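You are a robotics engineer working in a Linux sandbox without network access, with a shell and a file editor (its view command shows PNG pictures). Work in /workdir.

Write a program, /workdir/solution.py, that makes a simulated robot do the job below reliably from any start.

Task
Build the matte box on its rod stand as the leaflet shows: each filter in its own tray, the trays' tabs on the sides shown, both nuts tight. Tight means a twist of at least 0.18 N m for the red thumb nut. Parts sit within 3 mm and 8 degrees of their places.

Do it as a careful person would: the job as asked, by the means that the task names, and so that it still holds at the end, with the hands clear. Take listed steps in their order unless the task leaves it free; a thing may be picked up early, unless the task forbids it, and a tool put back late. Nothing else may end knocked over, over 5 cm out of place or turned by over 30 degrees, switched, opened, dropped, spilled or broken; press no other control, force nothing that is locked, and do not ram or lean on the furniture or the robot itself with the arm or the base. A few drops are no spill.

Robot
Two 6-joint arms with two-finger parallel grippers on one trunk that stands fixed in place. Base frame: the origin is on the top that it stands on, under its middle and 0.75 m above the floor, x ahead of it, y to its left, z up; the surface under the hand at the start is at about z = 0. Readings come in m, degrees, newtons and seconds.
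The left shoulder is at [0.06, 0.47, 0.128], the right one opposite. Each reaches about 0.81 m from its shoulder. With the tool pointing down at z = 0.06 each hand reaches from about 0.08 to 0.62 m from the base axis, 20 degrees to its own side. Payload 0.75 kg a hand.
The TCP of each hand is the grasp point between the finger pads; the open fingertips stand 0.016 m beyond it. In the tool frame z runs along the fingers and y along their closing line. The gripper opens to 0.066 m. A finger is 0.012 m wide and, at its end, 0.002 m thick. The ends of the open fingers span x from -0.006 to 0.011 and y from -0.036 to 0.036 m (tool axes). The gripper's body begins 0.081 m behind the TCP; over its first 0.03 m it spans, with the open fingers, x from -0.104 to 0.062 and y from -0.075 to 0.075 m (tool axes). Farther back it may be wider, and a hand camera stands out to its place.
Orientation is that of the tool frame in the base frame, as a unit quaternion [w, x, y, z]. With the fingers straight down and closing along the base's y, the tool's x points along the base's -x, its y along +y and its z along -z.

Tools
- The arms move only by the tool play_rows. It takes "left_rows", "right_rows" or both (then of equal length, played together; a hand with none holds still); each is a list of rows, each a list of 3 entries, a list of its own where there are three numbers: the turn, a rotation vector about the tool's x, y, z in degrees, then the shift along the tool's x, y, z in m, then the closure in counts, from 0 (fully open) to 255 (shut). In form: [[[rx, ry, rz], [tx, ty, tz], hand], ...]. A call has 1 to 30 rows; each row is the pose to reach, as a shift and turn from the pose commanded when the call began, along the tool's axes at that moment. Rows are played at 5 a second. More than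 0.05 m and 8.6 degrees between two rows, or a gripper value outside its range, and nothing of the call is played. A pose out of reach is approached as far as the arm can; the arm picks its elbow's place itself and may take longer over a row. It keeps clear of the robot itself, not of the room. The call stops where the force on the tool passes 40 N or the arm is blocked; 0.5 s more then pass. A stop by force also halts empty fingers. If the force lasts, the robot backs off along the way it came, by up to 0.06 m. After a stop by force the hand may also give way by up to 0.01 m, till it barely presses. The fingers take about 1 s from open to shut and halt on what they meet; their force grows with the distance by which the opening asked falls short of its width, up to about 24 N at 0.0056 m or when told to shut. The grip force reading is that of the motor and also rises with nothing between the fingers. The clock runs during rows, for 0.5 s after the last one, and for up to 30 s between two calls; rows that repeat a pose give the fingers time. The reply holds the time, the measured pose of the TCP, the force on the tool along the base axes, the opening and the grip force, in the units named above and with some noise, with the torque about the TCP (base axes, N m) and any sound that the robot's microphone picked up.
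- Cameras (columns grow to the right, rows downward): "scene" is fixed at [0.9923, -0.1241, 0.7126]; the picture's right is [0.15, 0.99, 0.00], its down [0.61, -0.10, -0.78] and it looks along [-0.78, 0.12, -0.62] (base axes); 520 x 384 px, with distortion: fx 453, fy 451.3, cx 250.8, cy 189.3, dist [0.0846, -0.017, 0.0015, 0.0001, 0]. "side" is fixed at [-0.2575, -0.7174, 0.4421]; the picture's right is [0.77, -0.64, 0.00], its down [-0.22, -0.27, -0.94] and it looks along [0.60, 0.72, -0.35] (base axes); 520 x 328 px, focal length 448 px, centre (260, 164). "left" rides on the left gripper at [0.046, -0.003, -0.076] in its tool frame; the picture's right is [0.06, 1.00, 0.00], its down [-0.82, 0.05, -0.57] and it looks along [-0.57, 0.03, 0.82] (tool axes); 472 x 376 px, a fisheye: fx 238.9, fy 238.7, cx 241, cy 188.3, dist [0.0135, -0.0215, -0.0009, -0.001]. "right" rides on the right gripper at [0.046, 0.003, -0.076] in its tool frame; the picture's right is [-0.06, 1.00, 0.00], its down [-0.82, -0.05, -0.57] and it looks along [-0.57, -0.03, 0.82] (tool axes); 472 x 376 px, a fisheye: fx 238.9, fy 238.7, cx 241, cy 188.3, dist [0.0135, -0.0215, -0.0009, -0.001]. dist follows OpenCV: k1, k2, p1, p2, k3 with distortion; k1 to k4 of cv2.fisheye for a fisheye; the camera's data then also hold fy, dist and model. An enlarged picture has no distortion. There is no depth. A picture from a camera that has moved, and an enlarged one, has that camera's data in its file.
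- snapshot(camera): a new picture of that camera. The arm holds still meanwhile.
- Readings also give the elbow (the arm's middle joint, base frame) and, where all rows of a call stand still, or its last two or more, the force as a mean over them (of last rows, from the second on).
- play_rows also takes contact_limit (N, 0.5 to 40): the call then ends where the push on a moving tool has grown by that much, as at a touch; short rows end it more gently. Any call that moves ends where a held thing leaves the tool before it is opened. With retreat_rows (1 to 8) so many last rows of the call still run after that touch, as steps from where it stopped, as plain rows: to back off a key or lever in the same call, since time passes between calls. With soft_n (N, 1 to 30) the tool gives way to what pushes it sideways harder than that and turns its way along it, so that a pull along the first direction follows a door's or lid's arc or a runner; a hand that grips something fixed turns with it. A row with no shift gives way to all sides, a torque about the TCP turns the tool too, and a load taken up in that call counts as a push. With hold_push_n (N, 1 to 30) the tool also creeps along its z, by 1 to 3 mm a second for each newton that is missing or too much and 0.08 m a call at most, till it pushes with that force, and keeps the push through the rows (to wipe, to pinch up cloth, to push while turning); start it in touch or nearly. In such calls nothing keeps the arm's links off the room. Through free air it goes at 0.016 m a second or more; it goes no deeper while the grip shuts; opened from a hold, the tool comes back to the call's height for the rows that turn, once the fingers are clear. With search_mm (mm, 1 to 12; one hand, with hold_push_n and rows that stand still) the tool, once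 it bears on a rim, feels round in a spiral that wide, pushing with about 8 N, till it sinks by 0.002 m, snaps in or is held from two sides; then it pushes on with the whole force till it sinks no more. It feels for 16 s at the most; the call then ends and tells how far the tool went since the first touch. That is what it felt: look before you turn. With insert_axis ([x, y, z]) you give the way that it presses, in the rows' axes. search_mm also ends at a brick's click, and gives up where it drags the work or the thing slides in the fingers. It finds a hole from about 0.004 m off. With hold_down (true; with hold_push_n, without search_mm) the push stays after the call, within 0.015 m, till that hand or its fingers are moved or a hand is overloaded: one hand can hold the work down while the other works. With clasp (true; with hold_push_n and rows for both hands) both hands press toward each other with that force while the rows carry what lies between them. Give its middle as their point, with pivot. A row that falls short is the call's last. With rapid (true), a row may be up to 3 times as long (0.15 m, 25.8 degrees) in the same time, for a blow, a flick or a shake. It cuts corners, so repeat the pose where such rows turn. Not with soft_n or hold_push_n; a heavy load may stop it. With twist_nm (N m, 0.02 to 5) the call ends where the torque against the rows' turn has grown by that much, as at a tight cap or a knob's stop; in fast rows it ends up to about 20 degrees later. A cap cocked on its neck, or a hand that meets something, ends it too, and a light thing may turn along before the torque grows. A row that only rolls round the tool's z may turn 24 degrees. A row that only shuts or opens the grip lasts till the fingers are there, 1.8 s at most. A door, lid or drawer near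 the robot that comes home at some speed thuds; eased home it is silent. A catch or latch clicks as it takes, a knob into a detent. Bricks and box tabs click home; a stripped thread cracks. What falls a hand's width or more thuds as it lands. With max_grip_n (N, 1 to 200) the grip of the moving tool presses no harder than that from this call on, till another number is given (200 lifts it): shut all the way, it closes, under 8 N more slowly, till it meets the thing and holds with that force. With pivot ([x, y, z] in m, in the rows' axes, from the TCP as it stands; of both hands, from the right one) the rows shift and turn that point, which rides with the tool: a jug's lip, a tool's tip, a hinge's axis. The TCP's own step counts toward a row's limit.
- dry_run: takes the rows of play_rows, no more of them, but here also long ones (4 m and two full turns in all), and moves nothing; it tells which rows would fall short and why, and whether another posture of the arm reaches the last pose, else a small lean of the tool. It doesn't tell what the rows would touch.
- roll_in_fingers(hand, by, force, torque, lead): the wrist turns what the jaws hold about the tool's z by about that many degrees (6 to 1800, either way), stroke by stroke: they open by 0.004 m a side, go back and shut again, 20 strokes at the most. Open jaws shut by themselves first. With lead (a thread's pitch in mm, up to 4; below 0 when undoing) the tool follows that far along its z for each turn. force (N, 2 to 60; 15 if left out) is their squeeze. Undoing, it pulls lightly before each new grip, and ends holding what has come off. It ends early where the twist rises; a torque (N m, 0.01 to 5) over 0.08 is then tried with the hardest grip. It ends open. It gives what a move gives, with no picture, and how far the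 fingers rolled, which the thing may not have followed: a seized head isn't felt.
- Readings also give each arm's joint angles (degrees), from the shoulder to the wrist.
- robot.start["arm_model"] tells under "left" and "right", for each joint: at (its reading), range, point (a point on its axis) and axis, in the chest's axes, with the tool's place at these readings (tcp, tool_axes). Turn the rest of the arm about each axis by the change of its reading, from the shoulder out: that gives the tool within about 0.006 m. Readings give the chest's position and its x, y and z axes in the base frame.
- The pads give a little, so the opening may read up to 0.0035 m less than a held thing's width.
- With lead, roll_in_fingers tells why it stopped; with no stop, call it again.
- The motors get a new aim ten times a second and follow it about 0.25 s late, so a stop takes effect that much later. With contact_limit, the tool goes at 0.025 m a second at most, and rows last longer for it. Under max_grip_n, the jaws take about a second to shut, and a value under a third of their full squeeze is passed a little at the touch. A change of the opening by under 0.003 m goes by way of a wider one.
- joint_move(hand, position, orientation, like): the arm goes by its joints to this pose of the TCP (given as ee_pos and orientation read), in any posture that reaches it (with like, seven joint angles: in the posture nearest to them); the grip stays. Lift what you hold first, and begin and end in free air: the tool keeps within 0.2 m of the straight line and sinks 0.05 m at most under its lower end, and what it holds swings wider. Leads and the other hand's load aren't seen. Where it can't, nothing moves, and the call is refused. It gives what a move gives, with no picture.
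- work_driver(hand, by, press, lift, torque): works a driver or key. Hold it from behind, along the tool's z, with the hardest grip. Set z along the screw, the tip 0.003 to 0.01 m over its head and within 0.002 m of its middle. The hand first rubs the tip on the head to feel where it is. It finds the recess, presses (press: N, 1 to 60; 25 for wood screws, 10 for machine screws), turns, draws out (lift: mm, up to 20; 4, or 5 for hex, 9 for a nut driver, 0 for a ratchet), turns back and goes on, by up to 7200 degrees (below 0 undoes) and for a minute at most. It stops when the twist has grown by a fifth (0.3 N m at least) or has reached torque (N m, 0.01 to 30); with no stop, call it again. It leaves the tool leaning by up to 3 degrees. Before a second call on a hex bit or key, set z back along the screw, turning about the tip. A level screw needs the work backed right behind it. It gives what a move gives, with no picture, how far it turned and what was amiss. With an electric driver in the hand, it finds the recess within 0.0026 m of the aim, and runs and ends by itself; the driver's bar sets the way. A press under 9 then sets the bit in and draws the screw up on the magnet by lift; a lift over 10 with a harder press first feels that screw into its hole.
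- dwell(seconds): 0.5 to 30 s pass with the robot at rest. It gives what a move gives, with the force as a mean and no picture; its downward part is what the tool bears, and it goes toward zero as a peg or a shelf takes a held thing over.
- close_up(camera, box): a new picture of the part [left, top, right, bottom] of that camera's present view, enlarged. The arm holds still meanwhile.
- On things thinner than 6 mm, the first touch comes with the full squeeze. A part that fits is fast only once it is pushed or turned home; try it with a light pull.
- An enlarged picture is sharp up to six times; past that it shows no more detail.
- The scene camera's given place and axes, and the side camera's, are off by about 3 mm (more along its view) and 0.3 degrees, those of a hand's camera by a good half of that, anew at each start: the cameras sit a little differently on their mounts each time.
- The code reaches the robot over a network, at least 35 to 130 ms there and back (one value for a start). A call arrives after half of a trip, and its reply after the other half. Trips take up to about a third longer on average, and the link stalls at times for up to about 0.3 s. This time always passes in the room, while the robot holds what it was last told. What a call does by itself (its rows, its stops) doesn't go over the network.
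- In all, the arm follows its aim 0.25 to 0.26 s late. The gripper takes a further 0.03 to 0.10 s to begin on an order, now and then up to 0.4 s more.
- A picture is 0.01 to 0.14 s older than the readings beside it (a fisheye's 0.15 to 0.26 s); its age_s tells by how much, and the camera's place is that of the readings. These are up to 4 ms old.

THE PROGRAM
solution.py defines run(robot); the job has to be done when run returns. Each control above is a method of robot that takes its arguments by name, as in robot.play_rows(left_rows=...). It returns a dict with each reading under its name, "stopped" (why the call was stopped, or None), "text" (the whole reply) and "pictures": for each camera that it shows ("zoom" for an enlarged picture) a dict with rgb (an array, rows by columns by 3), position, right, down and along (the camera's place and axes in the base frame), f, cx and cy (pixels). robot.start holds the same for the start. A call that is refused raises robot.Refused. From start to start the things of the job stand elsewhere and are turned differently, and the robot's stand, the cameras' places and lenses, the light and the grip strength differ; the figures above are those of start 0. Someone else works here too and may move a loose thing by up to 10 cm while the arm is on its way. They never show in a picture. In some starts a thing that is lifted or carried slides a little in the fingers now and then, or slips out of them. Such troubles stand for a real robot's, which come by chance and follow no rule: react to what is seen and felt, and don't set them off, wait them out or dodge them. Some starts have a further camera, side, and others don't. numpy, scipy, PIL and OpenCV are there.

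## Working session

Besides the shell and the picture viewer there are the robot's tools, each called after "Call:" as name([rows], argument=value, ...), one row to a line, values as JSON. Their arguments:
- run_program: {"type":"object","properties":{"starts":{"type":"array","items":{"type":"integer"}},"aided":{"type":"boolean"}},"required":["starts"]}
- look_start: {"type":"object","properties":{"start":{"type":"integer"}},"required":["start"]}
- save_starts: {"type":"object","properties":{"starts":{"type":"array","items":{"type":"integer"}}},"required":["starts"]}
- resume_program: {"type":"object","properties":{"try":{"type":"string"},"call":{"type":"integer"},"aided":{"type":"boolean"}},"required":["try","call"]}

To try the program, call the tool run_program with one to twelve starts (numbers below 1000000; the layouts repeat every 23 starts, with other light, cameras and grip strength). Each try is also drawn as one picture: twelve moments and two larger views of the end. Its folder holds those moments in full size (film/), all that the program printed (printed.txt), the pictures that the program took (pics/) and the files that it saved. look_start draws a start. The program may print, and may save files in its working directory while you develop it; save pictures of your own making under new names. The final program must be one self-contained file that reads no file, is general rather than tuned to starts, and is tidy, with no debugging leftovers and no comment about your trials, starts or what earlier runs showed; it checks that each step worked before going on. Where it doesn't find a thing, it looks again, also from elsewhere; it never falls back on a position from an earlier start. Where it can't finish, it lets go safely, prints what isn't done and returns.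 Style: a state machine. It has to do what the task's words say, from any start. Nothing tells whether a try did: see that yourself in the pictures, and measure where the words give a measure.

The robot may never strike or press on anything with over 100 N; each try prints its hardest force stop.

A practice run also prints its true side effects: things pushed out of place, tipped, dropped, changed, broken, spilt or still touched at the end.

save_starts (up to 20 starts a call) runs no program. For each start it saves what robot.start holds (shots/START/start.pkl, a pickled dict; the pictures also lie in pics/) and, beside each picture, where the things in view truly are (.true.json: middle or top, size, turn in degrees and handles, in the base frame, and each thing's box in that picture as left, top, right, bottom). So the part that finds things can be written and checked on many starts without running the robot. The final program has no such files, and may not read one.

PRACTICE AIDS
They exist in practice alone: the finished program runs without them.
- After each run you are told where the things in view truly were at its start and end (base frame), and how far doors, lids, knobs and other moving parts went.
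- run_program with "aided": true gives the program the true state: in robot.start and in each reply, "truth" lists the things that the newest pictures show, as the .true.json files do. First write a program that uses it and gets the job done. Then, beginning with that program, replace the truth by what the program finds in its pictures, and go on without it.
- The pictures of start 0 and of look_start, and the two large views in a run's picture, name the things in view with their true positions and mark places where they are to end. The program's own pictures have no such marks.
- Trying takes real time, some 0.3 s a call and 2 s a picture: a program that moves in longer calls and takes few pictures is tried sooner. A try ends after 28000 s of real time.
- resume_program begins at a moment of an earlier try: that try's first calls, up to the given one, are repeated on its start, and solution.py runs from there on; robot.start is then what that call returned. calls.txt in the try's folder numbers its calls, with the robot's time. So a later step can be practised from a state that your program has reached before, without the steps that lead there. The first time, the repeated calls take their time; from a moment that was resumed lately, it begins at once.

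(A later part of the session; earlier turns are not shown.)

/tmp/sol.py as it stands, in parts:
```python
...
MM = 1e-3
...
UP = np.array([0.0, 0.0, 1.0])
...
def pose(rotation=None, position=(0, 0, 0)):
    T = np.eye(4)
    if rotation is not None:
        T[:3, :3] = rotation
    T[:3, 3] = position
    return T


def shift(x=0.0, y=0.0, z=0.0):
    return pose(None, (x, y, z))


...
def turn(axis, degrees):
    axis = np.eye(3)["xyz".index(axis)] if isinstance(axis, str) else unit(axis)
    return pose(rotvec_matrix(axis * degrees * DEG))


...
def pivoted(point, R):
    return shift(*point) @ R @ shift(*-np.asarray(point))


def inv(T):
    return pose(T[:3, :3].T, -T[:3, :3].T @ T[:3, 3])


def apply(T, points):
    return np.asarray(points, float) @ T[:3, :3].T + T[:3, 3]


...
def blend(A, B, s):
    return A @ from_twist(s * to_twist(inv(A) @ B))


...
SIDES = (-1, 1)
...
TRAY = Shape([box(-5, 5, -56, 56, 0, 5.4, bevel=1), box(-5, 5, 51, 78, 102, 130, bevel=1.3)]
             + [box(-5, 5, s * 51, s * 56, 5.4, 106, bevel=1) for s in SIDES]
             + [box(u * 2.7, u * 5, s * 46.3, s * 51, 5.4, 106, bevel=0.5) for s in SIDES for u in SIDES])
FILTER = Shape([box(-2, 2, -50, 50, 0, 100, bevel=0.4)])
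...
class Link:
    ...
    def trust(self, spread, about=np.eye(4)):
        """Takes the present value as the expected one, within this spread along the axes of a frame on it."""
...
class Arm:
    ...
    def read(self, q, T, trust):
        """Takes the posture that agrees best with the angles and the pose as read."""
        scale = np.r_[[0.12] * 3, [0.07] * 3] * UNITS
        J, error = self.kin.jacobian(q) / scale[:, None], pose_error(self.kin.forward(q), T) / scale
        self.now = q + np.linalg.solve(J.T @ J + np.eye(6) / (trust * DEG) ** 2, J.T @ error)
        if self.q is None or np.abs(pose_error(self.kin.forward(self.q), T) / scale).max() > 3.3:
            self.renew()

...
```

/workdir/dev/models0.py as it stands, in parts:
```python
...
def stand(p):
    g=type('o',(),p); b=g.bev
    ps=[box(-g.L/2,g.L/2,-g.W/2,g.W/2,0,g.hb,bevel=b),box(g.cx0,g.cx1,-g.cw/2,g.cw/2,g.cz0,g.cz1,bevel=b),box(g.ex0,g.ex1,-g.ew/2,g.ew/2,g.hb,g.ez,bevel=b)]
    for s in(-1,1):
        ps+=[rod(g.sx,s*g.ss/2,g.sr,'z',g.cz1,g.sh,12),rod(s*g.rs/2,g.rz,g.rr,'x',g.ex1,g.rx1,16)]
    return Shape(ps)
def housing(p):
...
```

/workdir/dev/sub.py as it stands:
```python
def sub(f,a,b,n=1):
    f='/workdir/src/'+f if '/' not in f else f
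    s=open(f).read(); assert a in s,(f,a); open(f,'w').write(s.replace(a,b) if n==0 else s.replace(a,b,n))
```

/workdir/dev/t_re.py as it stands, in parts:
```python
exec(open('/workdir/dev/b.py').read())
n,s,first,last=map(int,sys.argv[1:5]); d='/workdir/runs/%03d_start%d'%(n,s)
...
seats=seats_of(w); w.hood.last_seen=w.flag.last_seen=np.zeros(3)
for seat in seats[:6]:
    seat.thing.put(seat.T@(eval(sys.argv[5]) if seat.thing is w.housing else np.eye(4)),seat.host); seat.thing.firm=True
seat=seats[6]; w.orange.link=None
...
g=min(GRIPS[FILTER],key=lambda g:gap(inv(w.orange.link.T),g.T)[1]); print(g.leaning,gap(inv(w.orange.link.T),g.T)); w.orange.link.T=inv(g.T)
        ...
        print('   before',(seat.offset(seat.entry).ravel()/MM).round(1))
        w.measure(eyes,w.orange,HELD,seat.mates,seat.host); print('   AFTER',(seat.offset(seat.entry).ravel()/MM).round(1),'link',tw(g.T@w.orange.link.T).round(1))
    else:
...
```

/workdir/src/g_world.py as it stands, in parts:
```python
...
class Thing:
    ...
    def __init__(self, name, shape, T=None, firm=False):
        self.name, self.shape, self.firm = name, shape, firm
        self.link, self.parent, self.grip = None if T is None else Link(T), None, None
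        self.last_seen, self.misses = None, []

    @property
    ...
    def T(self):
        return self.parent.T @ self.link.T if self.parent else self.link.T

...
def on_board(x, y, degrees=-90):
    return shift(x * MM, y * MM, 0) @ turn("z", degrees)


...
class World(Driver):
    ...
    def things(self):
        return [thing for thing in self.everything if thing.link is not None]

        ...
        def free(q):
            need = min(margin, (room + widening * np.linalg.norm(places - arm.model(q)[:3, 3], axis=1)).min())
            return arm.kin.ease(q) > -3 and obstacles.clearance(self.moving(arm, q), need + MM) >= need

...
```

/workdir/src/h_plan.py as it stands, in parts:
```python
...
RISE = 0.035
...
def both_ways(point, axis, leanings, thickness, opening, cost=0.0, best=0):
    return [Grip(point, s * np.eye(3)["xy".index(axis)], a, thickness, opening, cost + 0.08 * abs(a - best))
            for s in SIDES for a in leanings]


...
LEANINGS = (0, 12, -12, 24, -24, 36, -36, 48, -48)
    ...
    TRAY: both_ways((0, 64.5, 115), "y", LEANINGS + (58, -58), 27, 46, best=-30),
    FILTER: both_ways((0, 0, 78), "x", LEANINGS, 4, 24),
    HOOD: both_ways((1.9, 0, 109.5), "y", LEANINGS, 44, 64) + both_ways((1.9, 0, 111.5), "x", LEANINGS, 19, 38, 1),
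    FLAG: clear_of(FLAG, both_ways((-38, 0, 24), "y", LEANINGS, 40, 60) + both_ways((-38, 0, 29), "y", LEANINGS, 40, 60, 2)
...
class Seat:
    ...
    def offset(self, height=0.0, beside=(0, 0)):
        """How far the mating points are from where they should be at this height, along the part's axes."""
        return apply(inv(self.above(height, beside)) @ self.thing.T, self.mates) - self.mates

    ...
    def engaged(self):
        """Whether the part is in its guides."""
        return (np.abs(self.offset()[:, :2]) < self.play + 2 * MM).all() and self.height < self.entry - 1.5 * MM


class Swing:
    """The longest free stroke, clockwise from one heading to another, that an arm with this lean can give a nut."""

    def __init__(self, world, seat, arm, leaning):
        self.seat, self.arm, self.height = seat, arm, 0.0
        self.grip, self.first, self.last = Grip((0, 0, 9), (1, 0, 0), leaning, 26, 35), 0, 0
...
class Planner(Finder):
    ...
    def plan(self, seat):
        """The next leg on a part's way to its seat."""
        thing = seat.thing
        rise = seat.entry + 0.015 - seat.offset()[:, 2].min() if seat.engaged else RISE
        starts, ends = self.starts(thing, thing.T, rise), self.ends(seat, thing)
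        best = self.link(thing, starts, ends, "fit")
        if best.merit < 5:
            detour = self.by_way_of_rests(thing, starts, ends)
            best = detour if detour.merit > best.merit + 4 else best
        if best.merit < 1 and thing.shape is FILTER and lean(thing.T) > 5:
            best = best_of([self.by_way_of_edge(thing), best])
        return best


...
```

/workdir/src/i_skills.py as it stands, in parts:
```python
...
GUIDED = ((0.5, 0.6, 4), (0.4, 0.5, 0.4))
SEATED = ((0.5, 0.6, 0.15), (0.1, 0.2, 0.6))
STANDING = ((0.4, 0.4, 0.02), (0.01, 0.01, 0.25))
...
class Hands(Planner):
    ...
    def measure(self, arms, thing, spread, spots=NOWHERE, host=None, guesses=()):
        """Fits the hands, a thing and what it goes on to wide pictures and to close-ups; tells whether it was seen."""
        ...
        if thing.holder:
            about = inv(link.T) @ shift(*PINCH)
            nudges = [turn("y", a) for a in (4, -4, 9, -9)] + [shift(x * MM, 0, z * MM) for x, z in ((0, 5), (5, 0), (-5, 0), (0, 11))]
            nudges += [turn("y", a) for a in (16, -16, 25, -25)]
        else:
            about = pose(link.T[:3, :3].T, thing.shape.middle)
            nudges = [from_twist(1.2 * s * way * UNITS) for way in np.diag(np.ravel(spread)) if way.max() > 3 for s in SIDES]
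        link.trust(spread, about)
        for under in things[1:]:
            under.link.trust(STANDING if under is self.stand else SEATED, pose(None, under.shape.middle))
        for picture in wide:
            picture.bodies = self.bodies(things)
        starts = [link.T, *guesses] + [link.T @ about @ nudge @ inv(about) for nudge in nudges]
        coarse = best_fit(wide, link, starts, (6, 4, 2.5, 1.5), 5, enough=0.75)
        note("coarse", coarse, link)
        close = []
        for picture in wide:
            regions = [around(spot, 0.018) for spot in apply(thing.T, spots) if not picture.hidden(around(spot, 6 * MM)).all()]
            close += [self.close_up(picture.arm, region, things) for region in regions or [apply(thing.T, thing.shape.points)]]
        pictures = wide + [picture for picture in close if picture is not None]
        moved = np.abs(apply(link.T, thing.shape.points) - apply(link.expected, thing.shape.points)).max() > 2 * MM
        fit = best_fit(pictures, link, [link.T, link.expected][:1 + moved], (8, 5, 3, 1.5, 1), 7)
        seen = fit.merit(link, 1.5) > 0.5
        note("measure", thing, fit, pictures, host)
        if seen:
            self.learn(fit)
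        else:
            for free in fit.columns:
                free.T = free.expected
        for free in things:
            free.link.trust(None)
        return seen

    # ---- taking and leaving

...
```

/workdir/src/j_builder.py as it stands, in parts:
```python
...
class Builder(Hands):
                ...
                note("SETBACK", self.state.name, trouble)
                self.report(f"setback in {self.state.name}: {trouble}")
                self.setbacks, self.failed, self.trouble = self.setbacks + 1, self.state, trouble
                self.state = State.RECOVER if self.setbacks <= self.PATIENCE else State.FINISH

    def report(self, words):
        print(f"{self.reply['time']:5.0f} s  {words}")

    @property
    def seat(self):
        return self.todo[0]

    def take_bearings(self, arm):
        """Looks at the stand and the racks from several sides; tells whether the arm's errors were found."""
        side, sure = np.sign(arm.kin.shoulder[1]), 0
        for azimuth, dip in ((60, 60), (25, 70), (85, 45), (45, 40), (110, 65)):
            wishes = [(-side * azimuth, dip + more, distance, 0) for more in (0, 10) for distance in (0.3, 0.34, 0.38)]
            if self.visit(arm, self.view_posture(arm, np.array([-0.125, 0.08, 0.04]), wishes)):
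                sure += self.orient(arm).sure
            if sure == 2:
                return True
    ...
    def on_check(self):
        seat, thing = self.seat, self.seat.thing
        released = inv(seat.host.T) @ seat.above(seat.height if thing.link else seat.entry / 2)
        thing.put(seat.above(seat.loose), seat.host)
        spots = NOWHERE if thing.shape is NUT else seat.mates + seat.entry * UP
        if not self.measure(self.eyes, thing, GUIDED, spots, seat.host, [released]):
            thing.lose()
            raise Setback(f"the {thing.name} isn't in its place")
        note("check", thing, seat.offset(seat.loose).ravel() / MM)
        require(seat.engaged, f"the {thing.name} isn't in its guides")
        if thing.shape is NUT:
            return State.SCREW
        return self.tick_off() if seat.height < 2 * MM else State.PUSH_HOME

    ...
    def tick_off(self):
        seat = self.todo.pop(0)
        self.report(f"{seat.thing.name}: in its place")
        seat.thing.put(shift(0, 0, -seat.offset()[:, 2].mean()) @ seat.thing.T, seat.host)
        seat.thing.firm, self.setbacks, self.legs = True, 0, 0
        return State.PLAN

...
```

```bash
cd /workdir && cat > /tmp/e1.py <<'EOF'
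import sys; sys.path.insert(0,'/workdir/dev')
from sub import sub
sub('g_world.py','''        self.last_seen, self.misses = None, []
''','''        self.last_seen, self.seat, self.misses = None, None, []
''')
sub('h_plan.py','''        return (np.abs(self.offset()[:, :2]) < self.play + 2 * MM).all() and self.height < self.entry - 1.5 * MM
''','''        return (np.abs(self.offset()[:, :2]) < self.play + 2 * MM).all() and self.height < self.entry - 1.5 * MM

    def confine(self):
        """Brings the pose of a part that sits here back to within the play of its guides."""
        link, points = self.thing.link, np.vstack([self.mates, self.mates + self.entry * UP])
        off = np.abs(apply(inv(self.local) @ link.T, points) - points) / np.r_[self.play + 0.3 * MM, 0.7 * MM]
        link.T = blend(self.local, link.T, 1 / max(1.0, off.max()))
''')
sub('i_skills.py','''        for under in things[1:]:
            under.link.trust(STANDING if under is self.stand else SEATED, pose(None, under.shape.middle))
        for picture in wide:
''','''        for under in things[1:]:
            if under.shape is not TRAY:
                under.link.trust(STANDING if under is self.stand else SEATED, pose(None, under.shape.middle))
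        for picture in wide:
''')
sub('i_skills.py','''        for free in things:
            free.link.trust(None)
''','''        for free in things:
            free.link.trust(None)
            if free.seat:
                free.seat.confine()
''')
sub('j_builder.py','''        seat.thing.firm, self.setbacks, self.legs = True, 0, 0
''','''        seat.thing.firm, seat.thing.seat, self.setbacks, self.legs = True, seat, 0, 0
        seat.confine()
''')
EOF
cat dev/sub.py; python3 /tmp/e1.py; sed -i 's/seat.thing.firm=True$/seat.thing.firm=True; seat.thing.seat=seat/' dev/t_re.py
python3 - <<'EOF'
s=open('/workdir/dev/t_re.py').read()
s=s.replace("'link',tw(g.T@w.orange.link.T).round(1))","'link',tw(g.T@w.orange.link.T).round(1),'housing',tw(inv(seats[0].local)@w.housing.link.T).round(1),'stand',tw(inv(on_board(-110,-5))@w.stand.T).round(1))")
open('/workdir/dev/t_re.py','w').write(s)
EOF
(timeout 500 python3 dev/t_re.py 35 59 600 672 "np.eye(4)" > /tmp/r59.txt 2>&1; cp view/a.png view/a59.png) ; timeout 500 python3 dev/t_re.py 35 56 536 590 "turn('z',-1.0)" 2>&1 | cut -c1-220 | tail -50; cut -c1-220 /tmp/r59.txt
```

```text
def sub(f,a,b,n=1):
    f='/workdir/src/'+f if '/' not in f else f
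    s=open(f).read(); assert a in s,(f,a); open(f,'w').write(s.replace(a,b) if n==0 else s.replace(a,b,n))
right (0.59, 363) left (0.69, 257) right (0.55, 401) left (0.67, 254) right (0.58, 364) left (0.67, 253) right (0.56, 405) left (0.67, 255) 24 (np.float64(0.004823654650101447), np.float64(1.757634864852754))
   before [ -5.5 -12.9  20.4  -4.8 -12.9  23.7]
   measure orange filter #538 pics 0-5 r0.66/347 l0.70/308 merit 0.83>0.87 moved [ 0.1  0.8  0.8 -0.  -0.  -0. ] sd 0.20 0.06 host [0. 0. 0. 0. 0. 0.] 
   AFTER [ -6.5 -11.9  20.7  -5.6 -11.9  22.4] link [ 0.1  0.8  0.8 -0.  -0.  -0. ] housing [ 0.1 -0.   0.1 -0.2 -0.3 -1.1] stand [ 0.  -0.   0.  -0.  -0.  -0.2]
   before [-0.2 -0.6  0.7  1.2 -0.6  1.5]
   measure orange filter #545 pics 6-11 r0.69/364 l0.72/276 merit 0.82>0.88 moved [-0.  -0.2 -0.4  0.  -0.   0. ] sd 0.19 0.06 host [ 0.  0.  0.  0.  0. -0.] 
   AFTER [ 0.5 -0.2  0.8  1.5 -0.2  1.3] link [ 0.1  0.6  0.5  0.  -0.1 -0. ] housing [ 0.3 -0.3  0.1 -0.3 -0.4 -1.2] stand [ 0.2  0.1  0.  -0.  -0.  -0.3]
   before [-2.   0.6 -6.  -0.1  0.6 -6.2]
   measure orange filter #556 pics 12-15 r0.68/367 l0.69/266 merit 0.84>0.85 moved [ 0.4 -0.3 -0.5  0.3 -0.3  0.1] sd 0.28 0.13 host [0. 0. 0. 0. 0. 0.] 
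   AFTER [-1.9  0.7 -6.7  0.3  0.7 -6.4] link [ 0.4  0.3 -0.   0.3 -0.4  0.1] housing [-0.  -0.3  0.1 -0.3  0.  -0.9] stand [-0.1 -0.2 -0.  -0.  -0.  -0.3]
   before [-4.1 -0.   3.5  0.6 -0.2  4. ]
   measure orange filter #563 pics 16-21 r0.69/368 l0.70/273 merit 0.85>0.89 moved [-0.2  0.5  0.3 -0.3  0.2 -0. ] sd 0.21 0.06 host [0. 0. 0. 0. 0. 0.] 
   AFTER [-4.1 -0.1  4.2  0.5 -0.2  4.4] link [ 0.2  0.7  0.3  0.1 -0.1  0. ] housing [-0.4 -0.7  0.1 -0.4  0.  -0.9] stand [ 0.2 -0.3 -0.  -0.  -0.  -0.3]
   before [-6.5  0.2 -5.1  0.5 -0.1 -5.5]
   measure orange filter #573 pics 22-26 r0.70/381 l0.70/266 merit 0.84>0.89 moved [-0.4  0.3  0.2  0.1  0.3 -0.2] sd 0.22 0.08 host [0. 0. 0. 0. 0. 0.] 
   AFTER [-7.3  0.6 -5.3  0.1  0.4 -5.5] link [-0.2  1.   0.4  0.2  0.1 -0.2] housing [-0.4 -0.8  0.1 -0.4  0.  -0.9] stand [ 0.4 -0.2  0.  -0.  -0.  -0.3]
   measure orange filter #585 pics 27-32 r0.62/409 l0.68/265 merit 0.57>0.59 moved [ 2.5 -0.   2.4 -0.5 -0.8 -0.4] sd 0.21 0.14 host [0. 0. 0. 0. 0. 0.] 
   check orange filter [ 2.15 -0.    2.81  2.84 -0.01  2.02] (-110.8 -17.3 53.9 h88 l0.9) 
the orange filter isn't in its guides
   orient #0 right pic 0 (0.55, 361) moved [-0.8   3.92  2.73 -0.64 -0.63  1.14]
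right (0.55, 361) left (0.73, 262) right (0.55, 401) left (0.74, 255) right (0.54, 360) left (0.73, 263) right (0.55, 402) left (0.74, 253) 24 (np.float64(0.006633206626714549), np.float64(1.6996608282430425))
   before [ -5.6 -15.6  20.7  -6.3 -15.6  23.3]
   measure orange filter #607 pics 1-6 r0.61/346 l0.71/322 merit 0.81>0.78 moved [-0.1  2.2  1.6  0.2  0.  -0.1] sd 0.20 0.05 host [0. 0. 0. 0. 0. 0.] 
   AFTER [ -6.4 -11.4  21.4  -5.9 -11.4  21.9] link [-0.1  2.2  1.6  0.2  0.  -0.1] housing [-0.   0.2  0.  -0.1 -0.4  0.5] stand [-0.1 -0.4  0.  -0.  -0.  -0.2]
   before [-1.9  0.4  0.8 -0.4  0.4  1.6]
   measure orange filter #614 pics 7-12 r0.66/373 l0.76/274 merit 0.89>0.88 moved [-0.  -0.  -0.3  0.   0.   0. ] sd 0.21 0.06 host [0. 0. 0. 0. 0. 0.] 
   AFTER [-2.   0.8  0.9 -0.6  0.8  1.4] link [-0.1  2.2  1.3  0.2  0.  -0.1] housing [-0.3 -0.1  0.1 -0.1 -0.3  0.4] stand [-0.3 -0.8  0.  -0.  -0.  -0.2]
   before [-1.3  1.2 -5.3  1.5  1.2 -5.8]
   measure orange filter #624 pics 13-16 r0.63/367 l0.72/271 merit 0.85>0.88 moved [ 0.3 -0.  -0.5 -0.1 -0.3  0.1] sd 0.28 0.12 host [0. 0. 0. 0. 0. 0.] 
   AFTER [-1.5  0.8 -5.9  0.8  0.8 -6.4] link [ 0.2  2.2  0.8  0.1 -0.2  0. ] housing [-0.3 -0.   0.1 -0.1 -0.3  0.3] stand [-0.3 -1.  -0.  -0.  -0.  -0.2]
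   before [-2.6 -0.1  4.   2.7 -0.3  3.3]
   measure orange filter #631 pics 17-22 r0.65/364 l0.74/282 merit 0.90>0.89 moved [-0.2 -0.   0.1  0.1  0.2 -0.1] sd 0.21 0.06 host [0. 0. 0. 0. 0. 0.] 
   AFTER [-2.4  0.   3.7  3.4 -0.2  3.3] link [-0.1  2.1  0.9  0.3 -0.  -0. ] housing [-0.2  0.1  0.1 -0.1 -0.2  0.4] stand [-0.3 -1.  -0.  -0.  -0.  -0. ]
   before [-7.4 -0.9  3.4 -0.9 -1.1  3.1]
   measure orange filter #645 pics 23-28 r0.62/374 l0.71/281 merit 0.87>0.89 moved [ 0.1  2.9  0.5  1.9 -0.1 -0. ] sd 0.19 0.06 host [0. 0. 0. 0. 0. 0.] 
   AFTER [-7.2  2.1  2.1 -0.5  1.8  5.4] link [ 0.   5.1  1.4  2.1 -0.1 -0. ] housing [ 0.2  0.1  0.1 -0.1 -0.4  0.5] stand [-0.3 -1.  -0.  -0.  -0.  -0.1]
   before [-7.9  1.2 -6.3 -0.2  0.9 -6.7]
   measure orange filter #656 pics 29-33 r0.62/384 l0.73/272 merit 0.84>0.85 moved [ 0.1  0.1 -0.3  0.3 -0.1 -0.2] sd 0.23 0.08 host [0. 0. 0. 0. 0. 0.] 
   AFTER [-8.6  1.7 -6.9 -0.5  1.4 -6.7] link [ 0.2  5.2  1.2  2.4 -0.2 -0.2] housing [-0.  -0.2  0.1 -0.1 -0.2  0.7] stand [-0.2 -0.7 -0.  -0.  -0.  -0.1]
   measure orange filter #668 pics 34-39 r0.62/414 l0.71/272 merit 0.50>0.55 moved [ 1.8 -1.   1.2 -0.6 -1.7  0.2] sd 0.21 0.15 host [0. 0. 0. 0. 0. 0.] 
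   check orange filter [ 2.02 -0.96  1.74  1.61 -0.97  0.64] (-109.8 -17.5 52.9 h90 l1.7) 
    0 s  orange filter: in its place
State.PLAN
```

View /workdir/view/a.png

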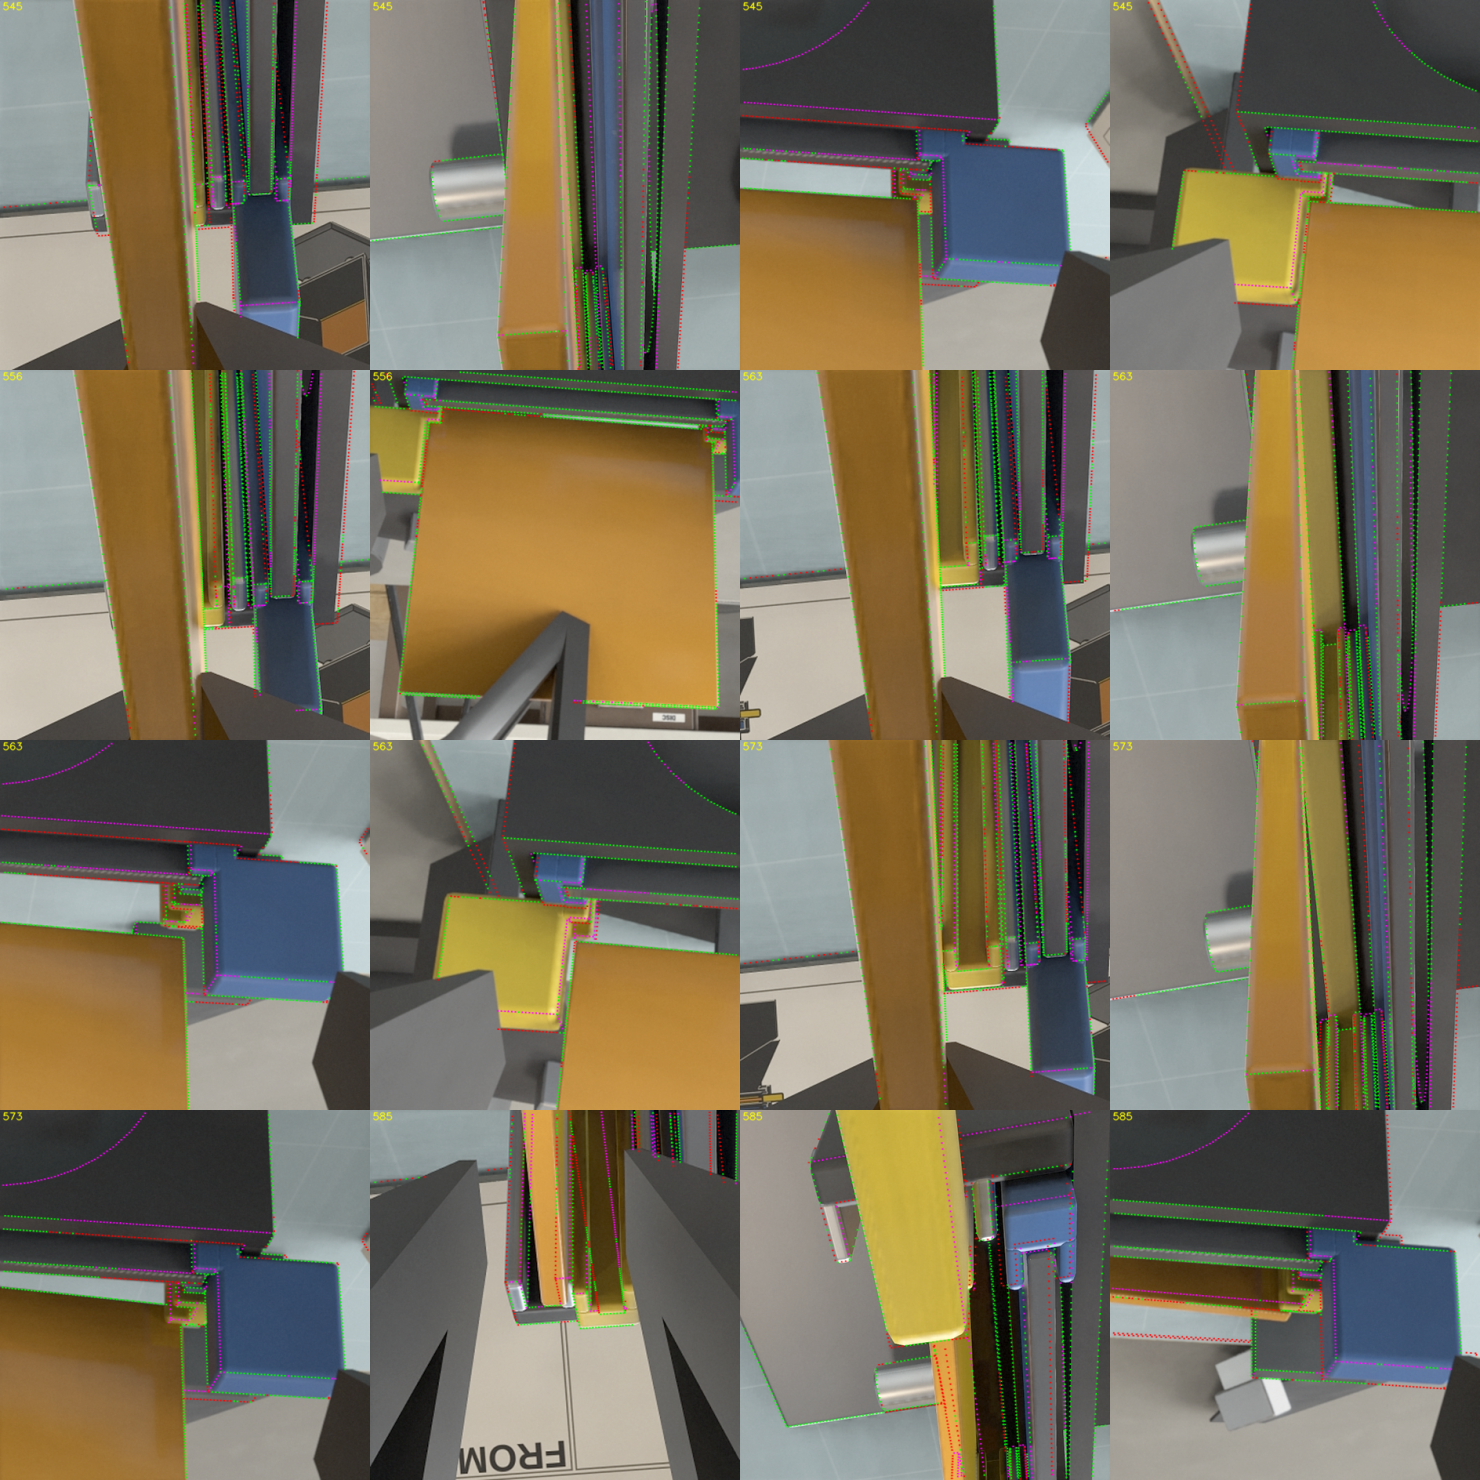

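```bash
cd /workdir && cat > /tmp/e2.py <<'EOF'
import sys; sys.path.insert(0,'/workdir/dev')
from sub import sub
sub('i_skills.py','''        for under in things[1:]:
            if under.shape is not TRAY:
                under.link.trust(STANDING if under is self.stand else SEATED, pose(None, under.shape.middle))
        for picture in wide:
''','''        for picture in wide:
''')
sub('i_skills.py','''        close = []
''','''        for under in things[1:]:
            under.link.trust(STANDING if under is self.stand else SEATED, pose(None, under.shape.middle))
        close = []
''')
EOF
cp -r src /tmp/srcA; python3 /tmp/e2.py
(timeout 500 python3 dev/t_re.py 35 59 600 672 "np.eye(4)" > /tmp/r59.txt 2>&1 &) ; timeout 500 python3 dev/t_re.py 35 56 536 590 "turn('z',-1.0)" 2>&1 | grep -v before | cut -c1-220 | tail -50; sleep 12;  grep -v before /tmp/r59.txt | cut -c1-220 
```

```text
right (0.59, 363) left (0.69, 257) right (0.55, 401) left (0.67, 254) right (0.58, 364) left (0.67, 253) right (0.56, 405) left (0.67, 255) 24 (np.float64(0.004823654650101447), np.float64(1.757634864852754))
   measure orange filter #538 pics 0-5 r0.66/347 l0.70/308 merit 0.84>0.88 moved [ 0.1  0.9  0.5  0.1 -0.1 -0.1] sd 0.21 0.06 host [-1.3  0.3 -0.   0.1  0.5 -1.1] 
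   AFTER [ -6.  -11.7  20.8  -5.5 -11.7  22.4] link [ 0.1  0.9  0.5  0.1 -0.1 -0.1] housing [-0.6 -0.4  0.  -0.2  0.1 -0.9] stand [ 0.1 -0.  -0.  -0.  -0.  -0.2]
   measure orange filter #545 pics 6-11 r0.67/374 l0.72/277 merit 0.81>0.89 moved [-0.  -0.2  0.1 -0.1  0.   0. ] sd 0.20 0.06 host [ 0.2 -0.1  0.  -0.1  0.  -0.4] 
   AFTER [ 0.9 -0.2  0.8  1.  -0.2  1.4] link [ 0.1  0.7  0.6  0.  -0.1 -0. ] housing [-0.5 -0.3  0.  -0.3  0.  -1. ] stand [ 0.2  0.  -0.  -0.  -0.  -0.3]
   measure orange filter #556 pics 12-15 r0.68/375 l0.68/267 merit 0.85>0.85 moved [ 0.4 -0.1 -0.5  0.1 -0.3  0.1] sd 0.29 0.12 host [-0.4  0.  -0.1  0.1 -0.  -0.2] 
   AFTER [-1.1  0.9 -6.4  0.1  0.9 -6.6] link [ 0.4  0.6  0.1  0.1 -0.3  0.1] housing [-0.2 -0.5  0.1 -0.4  0.1 -0.9] stand [-0.  -0.2 -0.  -0.  -0.  -0.3]
   measure orange filter #563 pics 16-21 r0.70/360 l0.70/276 merit 0.86>0.89 moved [-0.2  0.   0.5 -0.1  0.2 -0.1] sd 0.21 0.06 host [ 0.6  0.4  0.  -0.1 -0.1 -0.3] 
   AFTER [-3.6 -0.8  4.2 -0.3 -0.8  4.3] link [ 0.2  0.6  0.6 -0.  -0.1  0. ] housing [-0.4 -0.5  0.2 -0.4  0.1 -0.9] stand [ 0.2 -0.2  0.  -0.  -0.  -0.4]
   measure orange filter #573 pics 22-26 r0.70/384 l0.71/267 merit 0.84>0.89 moved [-0.4  0.3 -0.4  0.2  0.3 -0.2] sd 0.23 0.08 host [-0.2 -0.3 -0.1  0.   0.1  0.3] 
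   AFTER [-7.1  0.4 -5.3 -0.5  0.2 -5.4] link [-0.2  1.   0.2  0.2  0.1 -0.2] housing [-0.4 -0.7  0.2 -0.4  0.1 -0.8] stand [ 0.3 -0.1  0.  -0.  -0.  -0.4]
   measure orange filter #585 pics 27-32 r0.61/407 l0.67/267 merit 0.60>0.58 moved [ 2.1  0.1  2.3 -0.3 -0.6 -0.4] sd 0.21 0.15 host [-0.1 -0.1 -0.1 -0.2 -0.3  0.6] 
   check orange filter [1.8  0.11 2.58 2.41 0.11 1.99] (-111.6 -17.9 53.7 h88 l0.9) 
State.PUSH_HOME
   orient #0 right pic 0 (0.55, 361) moved [-0.8   3.92  2.73 -0.64 -0.63  1.14]
right (0.55, 361) left (0.73, 262) right (0.55, 401) left (0.74, 255) right (0.54, 360) left (0.73, 263) right (0.55, 402) left (0.74, 253) 24 (np.float64(0.006633206626714549), np.float64(1.6996608282430425))
   measure orange filter #607 pics 1-6 r0.61/346 l0.71/322 merit 0.80>0.80 moved [-0.1  2.2  1.4  0.2  0.  -0.1] sd 0.21 0.06 host [-0.1  0.   0.  -0.2  0.2 -0.8] 
   AFTER [ -5.8 -11.5  21.3  -6.4 -11.5  21.9] link [-0.1  2.2  1.4  0.2  0.  -0.1] housing [-0.4  0.1 -0.  -0.1 -0.1  0.7] stand [-0.1 -0.4  0.  -0.  -0.  -0.1]
   measure orange filter #614 pics 7-11 r0.66/374 l0.75/276 merit 0.89>0.89 moved [-0.   0.2 -0.   0.1  0.  -0. ] sd 0.23 0.07 host [ 0.2  0.1  0.  -0.   0.  -0.1] 
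   AFTER [-1.8  0.7  0.6 -1.5  0.7  1.5] link [-0.1  2.4  1.4  0.3  0.  -0.1] housing [-0.2  0.1  0.1 -0.1 -0.2  0.6] stand [-0.1 -0.6 -0.  -0.  -0.  -0.1]
   measure orange filter #624 pics 12-15 r0.64/386 l0.73/271 merit 0.85>0.88 moved [ 0.3 -0.3 -0.4 -0.4 -0.3  0.1] sd 0.29 0.13 host [-0.3 -0.  -0.2  0.1 -0.  -0.4] 
   AFTER [-0.7  0.7 -5.6  0.2  0.7 -6.5] link [ 0.2  2.2  1.  -0.1 -0.2  0. ] housing [-0.2 -0.1  0.1 -0.1 -0.2  0.2] stand [-0.1 -0.6 -0.  -0.  -0.  -0.1]
   measure orange filter #631 pics 16-21 r0.64/361 l0.76/281 merit 0.90>0.90 moved [-0.3 -0.2  0.1  0.3  0.2 -0. ] sd 0.21 0.06 host [ 0.8  0.3 -0.  -0.  -0.2 -0. ] 
   AFTER [-2.2 -0.3  3.9  2.7 -0.4  3.3] link [-0.1  2.   1.1  0.2 -0.   0. ] housing [-0.3  0.2  0.1 -0.1 -0.1  0.5] stand [-0.  -0.8 -0.  -0.  -0.  -0.1]
   measure orange filter #645 pics 22-26 r0.62/376 l0.73/276 merit 0.87>0.88 moved [ 0.1  2.8  0.4  1.9 -0.1 -0. ] sd 0.22 0.07 host [-0.2  0.1  0.2 -0.1  0.  -0.2] 
   AFTER [-6.7  1.5  2.  -1.2  1.3  5.1] link [ 0.   4.8  1.5  2.  -0.1 -0. ] housing [-0.1  0.   0.2 -0.1 -0.1  0.8] stand [-0.1 -0.9 -0.  -0.  -0.  -0.2]
   measure orange filter #656 pics 27-30 r0.64/393 l0.74/272 merit 0.85>0.87 moved [ 0.2  0.1 -0.3  0.1 -0.2 -0.2] sd 0.29 0.09 host [ 0.  -0.3 -0.   0.  -0.3  0.1] 
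   AFTER [-7.7  1.  -6.8 -0.6  0.8 -7.2] link [ 0.2  4.9  1.2  2.1 -0.2 -0.2] housing [ 0.  -0.3  0.2 -0.2 -0.1  1. ] stand [-0.2 -0.9 -0.  -0.  -0.  -0.4]
   measure orange filter #668 pics 31-36 r0.62/428 l0.71/268 merit 0.51>0.56 moved [ 2.  -1.   1.1 -0.6 -1.8  0.3] sd 0.21 0.15 host [-0.  -0.5 -0.3 -0.1  0.   0.8] 
   check orange filter [ 2.23 -0.95  1.62  1.8  -0.96  0.62] (-109.7 -17.7 52.7 h90 l1.9) 
    0 s  orange filter: in its place
State.PLAN
```

```bash
cd /workdir && cat > /tmp/e3.py <<'EOF'
import sys; sys.path.insert(0,'/workdir/dev')
from sub import sub
sub('h_plan.py','''    FILTER: both_ways((0, 0, 78), "x", LEANINGS, 4, 24),
''','''    FILTER: both_ways((0, 0, 78), "x", LEANINGS, 4, 24) + both_ways((0, 0, 94), "x", LEANINGS[:7], 4, 13, 5),
''')
sub('h_plan.py','''        rise = seat.entry + 0.015 - seat.offset()[:, 2].min() if seat.engaged else RISE
''','''        rise = seat.entry + 0.015 - seat.offset()[:, 2].min() if seat.sunk(0.012) else RISE
''')
sub('h_plan.py','''    @property
    def engaged(self):
        """Whether the part is in its guides."""
        return (np.abs(self.offset()[:, :2]) < self.play + 2 * MM).all() and self.height < self.entry - 1.5 * MM
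''','''    def sunk(self, within):
        return (np.abs(self.offset()[:, :2]) < self.play + within).all() and self.height < self.entry - 1.5 * MM

    @property
    def engaged(self):
        """Whether the part is in its guides."""
        return self.sunk(2 * MM)

    @property
    def mishaps(self):
        """Poses on the host in which one end of a filter has gone down beside its groove."""
        ends = self.mates if self.thing.shape is FILTER else ()
        return [shift(0, 0, -5 * MM) @ self.local @ pivoted(end, turn("z", s * 4.3)) for end in ends for s in SIDES]
''')
sub('j_builder.py','''        if not self.measure(self.eyes, thing, GUIDED, spots, seat.host, [released]):
''','''        if not self.measure(self.eyes, thing, DROPPED if seat.mishaps else GUIDED, spots, seat.host, [released, *seat.mishaps]):
''')
sub('i_skills.py','''SEATED =''','''DROPPED = ((1.4, 0.6, 4), (0.8, 1.2, 1.4))
SEATED =''')
EOF
python3 /tmp/e3.py
for s in 52 53; do grep -E "orange" runs/035_start$s/printed.txt; done; head -3 runs/035_start52/calls.txt
(timeout 500 python3 dev/t_re.py 35 59 600 672 "np.eye(4)" > /tmp/r59.txt 2>&1 &) ; timeout 500 python3 dev/t_re.py 35 56 536 590 "turn('z',-1.0)" 2>&1 | tail -3 | cut -c1-220 ; sleep 12;  tail -4 /tmp/r59.txt | cut -c1-220 
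```

```text
 1122 s  orange filter: pass with the left hand
 1242 s  orange filter: in its place
 1033 s  orange filter: pass with the left hand
 1157 s  orange filter: in its place
1 0.3 s snapshot
2 0.3 s snapshot
3 5.7 s joint_move
   measure orange filter #585 pics 27-31 r0.61/407 l0.67/267 merit 0.79>0.86 moved [-4.1  0.4  0.5 -0.1 -0.2 -4.2] sd 0.39 0.21 host [ 0.1 -0.3  0.2 -0.4 -0.1  0.6] 
   check orange filter [-7.77  0.49  0.55 -0.43  0.22  0.38] (-111.9 -24.2 52.3 h84 l0.2) 
the orange filter isn't in its guides
   AFTER [-7.7  1.  -6.8 -0.6  0.8 -7.2] link [ 0.2  4.9  1.2  2.1 -0.2 -0.2] housing [ 0.  -0.3  0.2 -0.2 -0.1  1. ] stand [-0.2 -0.9 -0.  -0.  -0.  -0.4]
   measure orange filter #668 pics 31-36 r0.62/428 l0.71/268 merit 0.78>0.85 moved [-3.6  0.6  0.6  0.  -0.3 -4.7] sd 0.19 0.12 host [ 0.  -0.7 -0.1 -0.1  0.2  1.1] 
   check orange filter [-7.7   0.8   0.54  0.43  0.47  0.63] (-111.2 -23.2 52.3 h86 l0.2) 
the orange filter isn't in its guides
```

Call:
save_starts(starts=[52,53])

```text
shots/52: start.pkl, pics/000_scene.true.json, pics/000_right.true.json, pics/000_left.true.json, pics/000_side.true.json
shots/53: start.pkl, pics/000_scene.true.json, pics/000_right.true.json, pics/000_left.true.json, pics/000_side.true.json
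```

```bash
cd /workdir && python3 - <<'EOF'
import sys; sys.path.insert(0,'/workdir/dev')
from sub import sub
sub('h_plan.py','[shift(0, 0, -5 * MM) @ self.local @ pivoted','[self.local @ pivoted')
EOF
awk '$2>1150 && $2<1243 {printf "%s:%s ",$1,substr($4,1,5)}' runs/035_start52/calls.txt; echo; awk '$2>1060 && $2<1158 {printf "%s:%s ",$1,substr($4,1,5)}' runs/035_start53/calls.txt
```

```text
486:play_ 487:play_ 488:play_ 489:snaps 490:snaps 491:close 492:close 493:play_ 494:play_ 495:play_ 496:play_ 497:play_ 498:play_ 499:play_ 500:joint 501:play_ 502:joint 503:play_ 504:play_ 505:play_ 506:snaps 507:snaps 508:close 509:close 510:close 511:close 512:play_ 513:snaps 514:snaps 515:close 516:close 517:close 518:close 519:play_ 520:play_ 521:play_ 522:play_ 523:snaps 524:snaps 525:close 526:close 527:close 528:play_ 529:play_ 530:snaps 531:snaps 532:close 533:close 534:close 535:play_ 536:play_ 537:snaps 538:snaps 539:close 540:close 541:close 542:play_ 543:play_ 544:play_ 545:play_ 546:play_ 547:play_ 548:play_ 549:snaps 550:snaps 
441:play_ 442:play_ 443:play_ 444:play_ 445:play_ 446:snaps 447:snaps 448:close 449:close 450:play_ 451:play_ 452:play_ 453:play_ 454:play_ 455:play_ 456:play_ 457:play_ 458:play_ 459:joint 460:play_ 461:joint 462:play_ 463:play_ 464:play_ 465:play_ 466:snaps 467:snaps 468:close 469:close 470:close 471:play_ 472:snaps 473:snaps 474:close 475:close 476:play_ 477:play_ 478:play_ 479:play_ 480:snaps 481:snaps 482:close 483:close 484:play_ 485:play_ 486:play_ 487:play_ 488:play_ 489:play_ 490:play_ 491:snaps 
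```

```bash
cd /workdir && (timeout 500 python3 dev/t_re.py 35 53 466 498 "np.eye(4)" > /tmp/r59.txt 2>&1 &) ; timeout 500 python3 dev/t_re.py 35 52 506 556 "np.eye(4)" 2>&1 | grep -v before | cut -c1-200 ; sleep 2;  grep -v before /tmp/r59.txt | cut -c1-200; grep -E "yellow" runs/035_start59/printed.txt;  awk '$2>880 && $2<1200 {printf "%s:%d:%s ",$1,$2,substr($4,1,4)}' runs/035_start59/calls.txt | cut -c1-2500
```

```text
   orient #0 right pic 0 (0.52, 372) moved [ 1.02  3.09  6.34 -0.25 -0.67  2.26]
right (0.52, 372) left (0.74, 247)    orient #0 right pic 1 (0.53, 406) moved [ 7.24  0.43  5.95 -0.25 -0.97  2.51]
right (0.53, 406) left (0.74, 253)    orient #0 right pic 2 (0.52, 370) moved [ 9.12 -0.62  6.71 -0.22 -0.61  2.43]
right (0.52, 370) left (0.75, 247)    orient #0 right pic 3 (0.53, 408) moved [ 7.27  0.23  5.65 -0.22 -1.06  2.48]
right (0.53, 408) left (0.74, 254) 24 (np.float64(0.00650885530182844), np.float64(2.7029129850961855))
   measure orange filter #508 pics 4-9 r0.63/356 l0.76/303 merit 0.79>0.88 moved [-0.2  1.3 -0.6 -0.   0.1 -0.4] sd 0.20 0.09 host [-0.3 -0.2  0.1 -0.   0.1 -0.8] 
   AFTER [ -3.9 -11.5  19.7  -4.1 -11.5  21.3] link [-0.2  1.3 -0.6 -0.   0.1 -0.4] housing [-0.6 -0.6 -0.  -0.   0.1  0.7] stand [-0.1 -0.4 -0.   0.  -0.  -0.1]
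   measure orange filter #515 pics 10-15 r0.63/377 l0.76/270 merit 0.86>0.86 moved [ 0.1  0.4  1.1  0.1 -0.   0.1] sd 0.18 0.10 host [-0.3  0.   0.  -0.   0.1 -0.1] 
   AFTER [ 2.6 -0.6  2.4  1.9 -0.6  2.7] link [-0.1  1.6  0.5  0.   0.  -0.3] housing [-0.2 -0.6  0.   0.  -0.1  0.6] stand [ 0.4 -0.2  0.   0.  -0.  -0.3]
   measure orange filter #525 pics 16-20 r0.62/382 l0.77/264 merit 0.85>0.90 moved [-0.1  0.3 -0.3  0.2  0.1  0.1] sd 0.18 0.09 host [-0.9 -0.4 -0.2  0.   0.2 -1.1] 
   AFTER [ 1.8  0.1 -2.7  1.5  0.1 -2.2] link [-0.2  1.9  0.2  0.2  0.1 -0.3] housing [-0.3 -0.6  0.   0.  -0.1  0.6] stand [ 0.4 -0.3  0.   0.  -0.  -0.3]
   measure orange filter #532 pics 21-25 r0.65/378 l0.77/272 merit 0.90>0.90 moved [ 0.   0.6  0.5  0.1 -0.  -0.1] sd 0.21 0.10 host [ 0.1  0.2  0.1  0.  -0.   0. ] 
   AFTER [ 3.  -1.4  2.8  4.7 -1.4  3.6] link [-0.2  2.5  0.7  0.4  0.1 -0.4] housing [-0.1 -0.6 -0.   0.  -0.1  0.7] stand [ 0.6 -1.2  0.   0.  -0.  -0.5]
   measure orange filter #539 pics 26-30 r0.62/382 l0.75/269 merit 0.86>0.89 moved [-0.1 -0.4 -0.4 -0.1  0.1  0.1] sd 0.18 0.09 host [-1.  -0.5 -0.2  0.   0.3 -0.9] 
   AFTER [ 1.7  0.1 -3.3  1.7  0.1 -2.1] link [-0.3  2.1  0.3  0.3  0.2 -0.3] housing [-0.3 -0.6 -0.  -0.  -0.1  0.7] stand [ 0.5 -1.5  0.   0.  -0.  -0.4]
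   measure orange filter #551 pics 31-36 r0.68/451 l0.72/269 merit 0.79>0.83 moved [ 1.1  0.9  0.7  0.1 -0.6 -0.1] sd 0.25 0.14 host [-0.5  0.   0.1 -0.1  0.1  0. ] 
   check orange filter [1.03 0.89 0.6  1.14 0.88 0.83] (-112.8 -19.6 52.2 h90 l0.4) 
    0 s  orange filter: in its place
State.PLAN
right (0.57, 529) left (0.69, 250) right (0.59, 541) left (0.71, 252) right (0.56, 529) left (0.69, 249) right (0.59, 539) left (0.7, 252) -12 (np.float64(0.010085260860089922), np.float64(3.513728266
   measure orange filter #468 pics 0-4 r0.67/460 l0.63/310 merit 0.89>0.93 moved [ 0.1  1.4 -9.1 -3.   0.  -0.1] sd 0.30 0.11 host [-0.4 -0.  -0.1 -0.  -0.  -0.6] 
   AFTER [ -7.  -14.8  20.1  -7.  -15.   13.4] link [ 0.1  1.4 -9.1 -3.   0.  -0.1] housing [-0.2  0.1 -0.  -0.1  0.1  0.7] stand [ 0.  -0.8 -0.  -0.  -0.  -0.2]
   measure orange filter #474 pics 5-8 r0.73/453 l0.76/269 merit 0.87>0.86 moved [-0.6  0.3 -0.4  0.2  0.4  0. ] sd 0.30 0.15 host [ 0.3 -0.3 -0.   0.  -0.1  0.4] 
   AFTER [-3.   0.9  0.6 -3.1  0.9  0.8] link [-0.5  1.7 -9.6 -2.8  0.4 -0.1] housing [-0.1  0.2 -0.  -0.  -0.   1. ] stand [ 0.3 -0.8 -0.  -0.  -0.  -0.4]
   measure orange filter #482 pics 9-12 r0.71/460 l0.73/267 merit 0.77>0.88 moved [ 0.7 -0.1  0.2 -0.1 -0.4 -0.1] sd 0.25 0.11 host [ 0.1  0.7 -0.  -0.1  0.  -0.1] 
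   AFTER [ 0.1  1.1 -4.5  0.   1.1 -5.1] link [ 0.2  1.6 -9.4 -2.9  0.  -0.2] housing [-0.1  0.1 -0.   0.  -0.   1.1] stand [ 0.3 -0.6 -0.   0.  -0.  -0.5]
   measure orange filter #493 pics 13-18 r0.70/496 l0.69/265 merit 0.75>0.83 moved [-0.4  0.1  0.7  0.   0.1  0.1] sd 0.19 0.12 host [-0.4 -0.3 -0.  -0.2 -0.1  0.3] 
   check orange filter [-0.31  0.06  0.71 -0.42  0.06  0.76] (-110.6 -20.5 51.9 h90 l0.3) 
    0 s  orange filter: in its place
State.PLAN
 1069 s  yellow tray: fit with the left hand
 1306 s  yellow tray: in its place
320:881:play 321:885:play 322:886:play 323:888:play 324:889:play 325:891:play 326:892:join 327:892:snap 328:893:clos 329:900:play 330:906:play 331:906:snap 332:906:clos 333:908:play 334:910:play 335:911:play 336:914:play 337:915:play 338:917:play 339:918:join 340:921:play 341:923:play 342:929:play 343:929:snap 344:929:snap 345:930:clos 346:930:clos 347:930:clos 348:934:play 349:934:snap 350:934:snap 351:935:clos 352:935:clos 353:935:clos 354:939:play 355:942:play 356:944:play 357:944:snap 358:945:snap 359:946:clos 360:946:clos 361:949:play 362:951:play 363:952:play 364:954:play 365:956:play 366:958:play 367:959:play 368:961:play 369:961:snap 370:962:snap 371:963:clos 372:963:clos 373:963:clos 374:963:clos 375:970:play 376:970:snap 377:970:clos 378:972:play 379:974:play 380:975:play 381:977:play 382:979:play 383:981:play 384:983:join 385:989:play 386:991:play 387:992:play 388:993:join 389:997:play 390:997:snap 391:997:snap 392:999:clos 393:999:clos 394:1003:play 395:1005:play 396:1006:play 397:1008:play 398:1010:play 399:1011:play 400:1013:play 401:1019:play 402:1025:play 403:1029:play 404:1031:play 405:1035:play 406:1035:snap 407:1036:snap 408:1037:clos 409:1037:clos 410:1037:clos 411:1041:play 412:1041:snap 413:1041:snap 414:1042:clos 415:1042:clos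 416:1042:clos 417:1046:play 418:1048:play 419:1051:play 420:1053:play 421:1053:snap 422:1054:snap 423:1055:clos 424:1055:clos 425:1055:clos 426:1058:play 427:1060:play 428:1062:play 429:1063:play 430:1065:play 431:1066:play 432:1068:play 433:1068:snap 434:1069:snap 435:1069:clos 436:1070:clos 437:1070:clos 438:1070:clos 439:1077:play 440:1077:snap 441:1078:clos 442:1080:play 443:1081:play 444:1083:play 445:1085:play 446:1086:play 447:1088:play 448:1089:join 449:1095:play 450:1096:join 451:1102:play 452:1104:play 453:1108:play 454:1108:snap 455:1109:snap 456:1110:clos 457:1110:clos 458:1114:play 459:1114:snap 460:1115:snap 461:1116:clos 462:1116:clos 463:1116:clos 464:1120:play 465:1123:play 466:1125:play 467:1128:play 468:1134:play 469:1134:snap 470:1135:snap 471:1136:clos 472:1136:clos 473:1138:play 474:1140:play 475:1143:play 476:1143:snap 477:1143:snap 478:1144:clos 479:1144:clos 480:1144:clos 481:1150:play 482:1152:play 483:1155:play 484:1157:play 485:1157:snap 486:1158:snap 487:1159:clos 488:1159:clos 489:1162:play 490:1164:play 491:1166:play 492:1168:play 493:1171:play 494:1174:play 495:1174:snap 496:1174:snap 497:1175:clos 498:1175:clos 499:1176:clos 500:1180:play 501:1182:play 502:1185:play 503:1187:pla
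```

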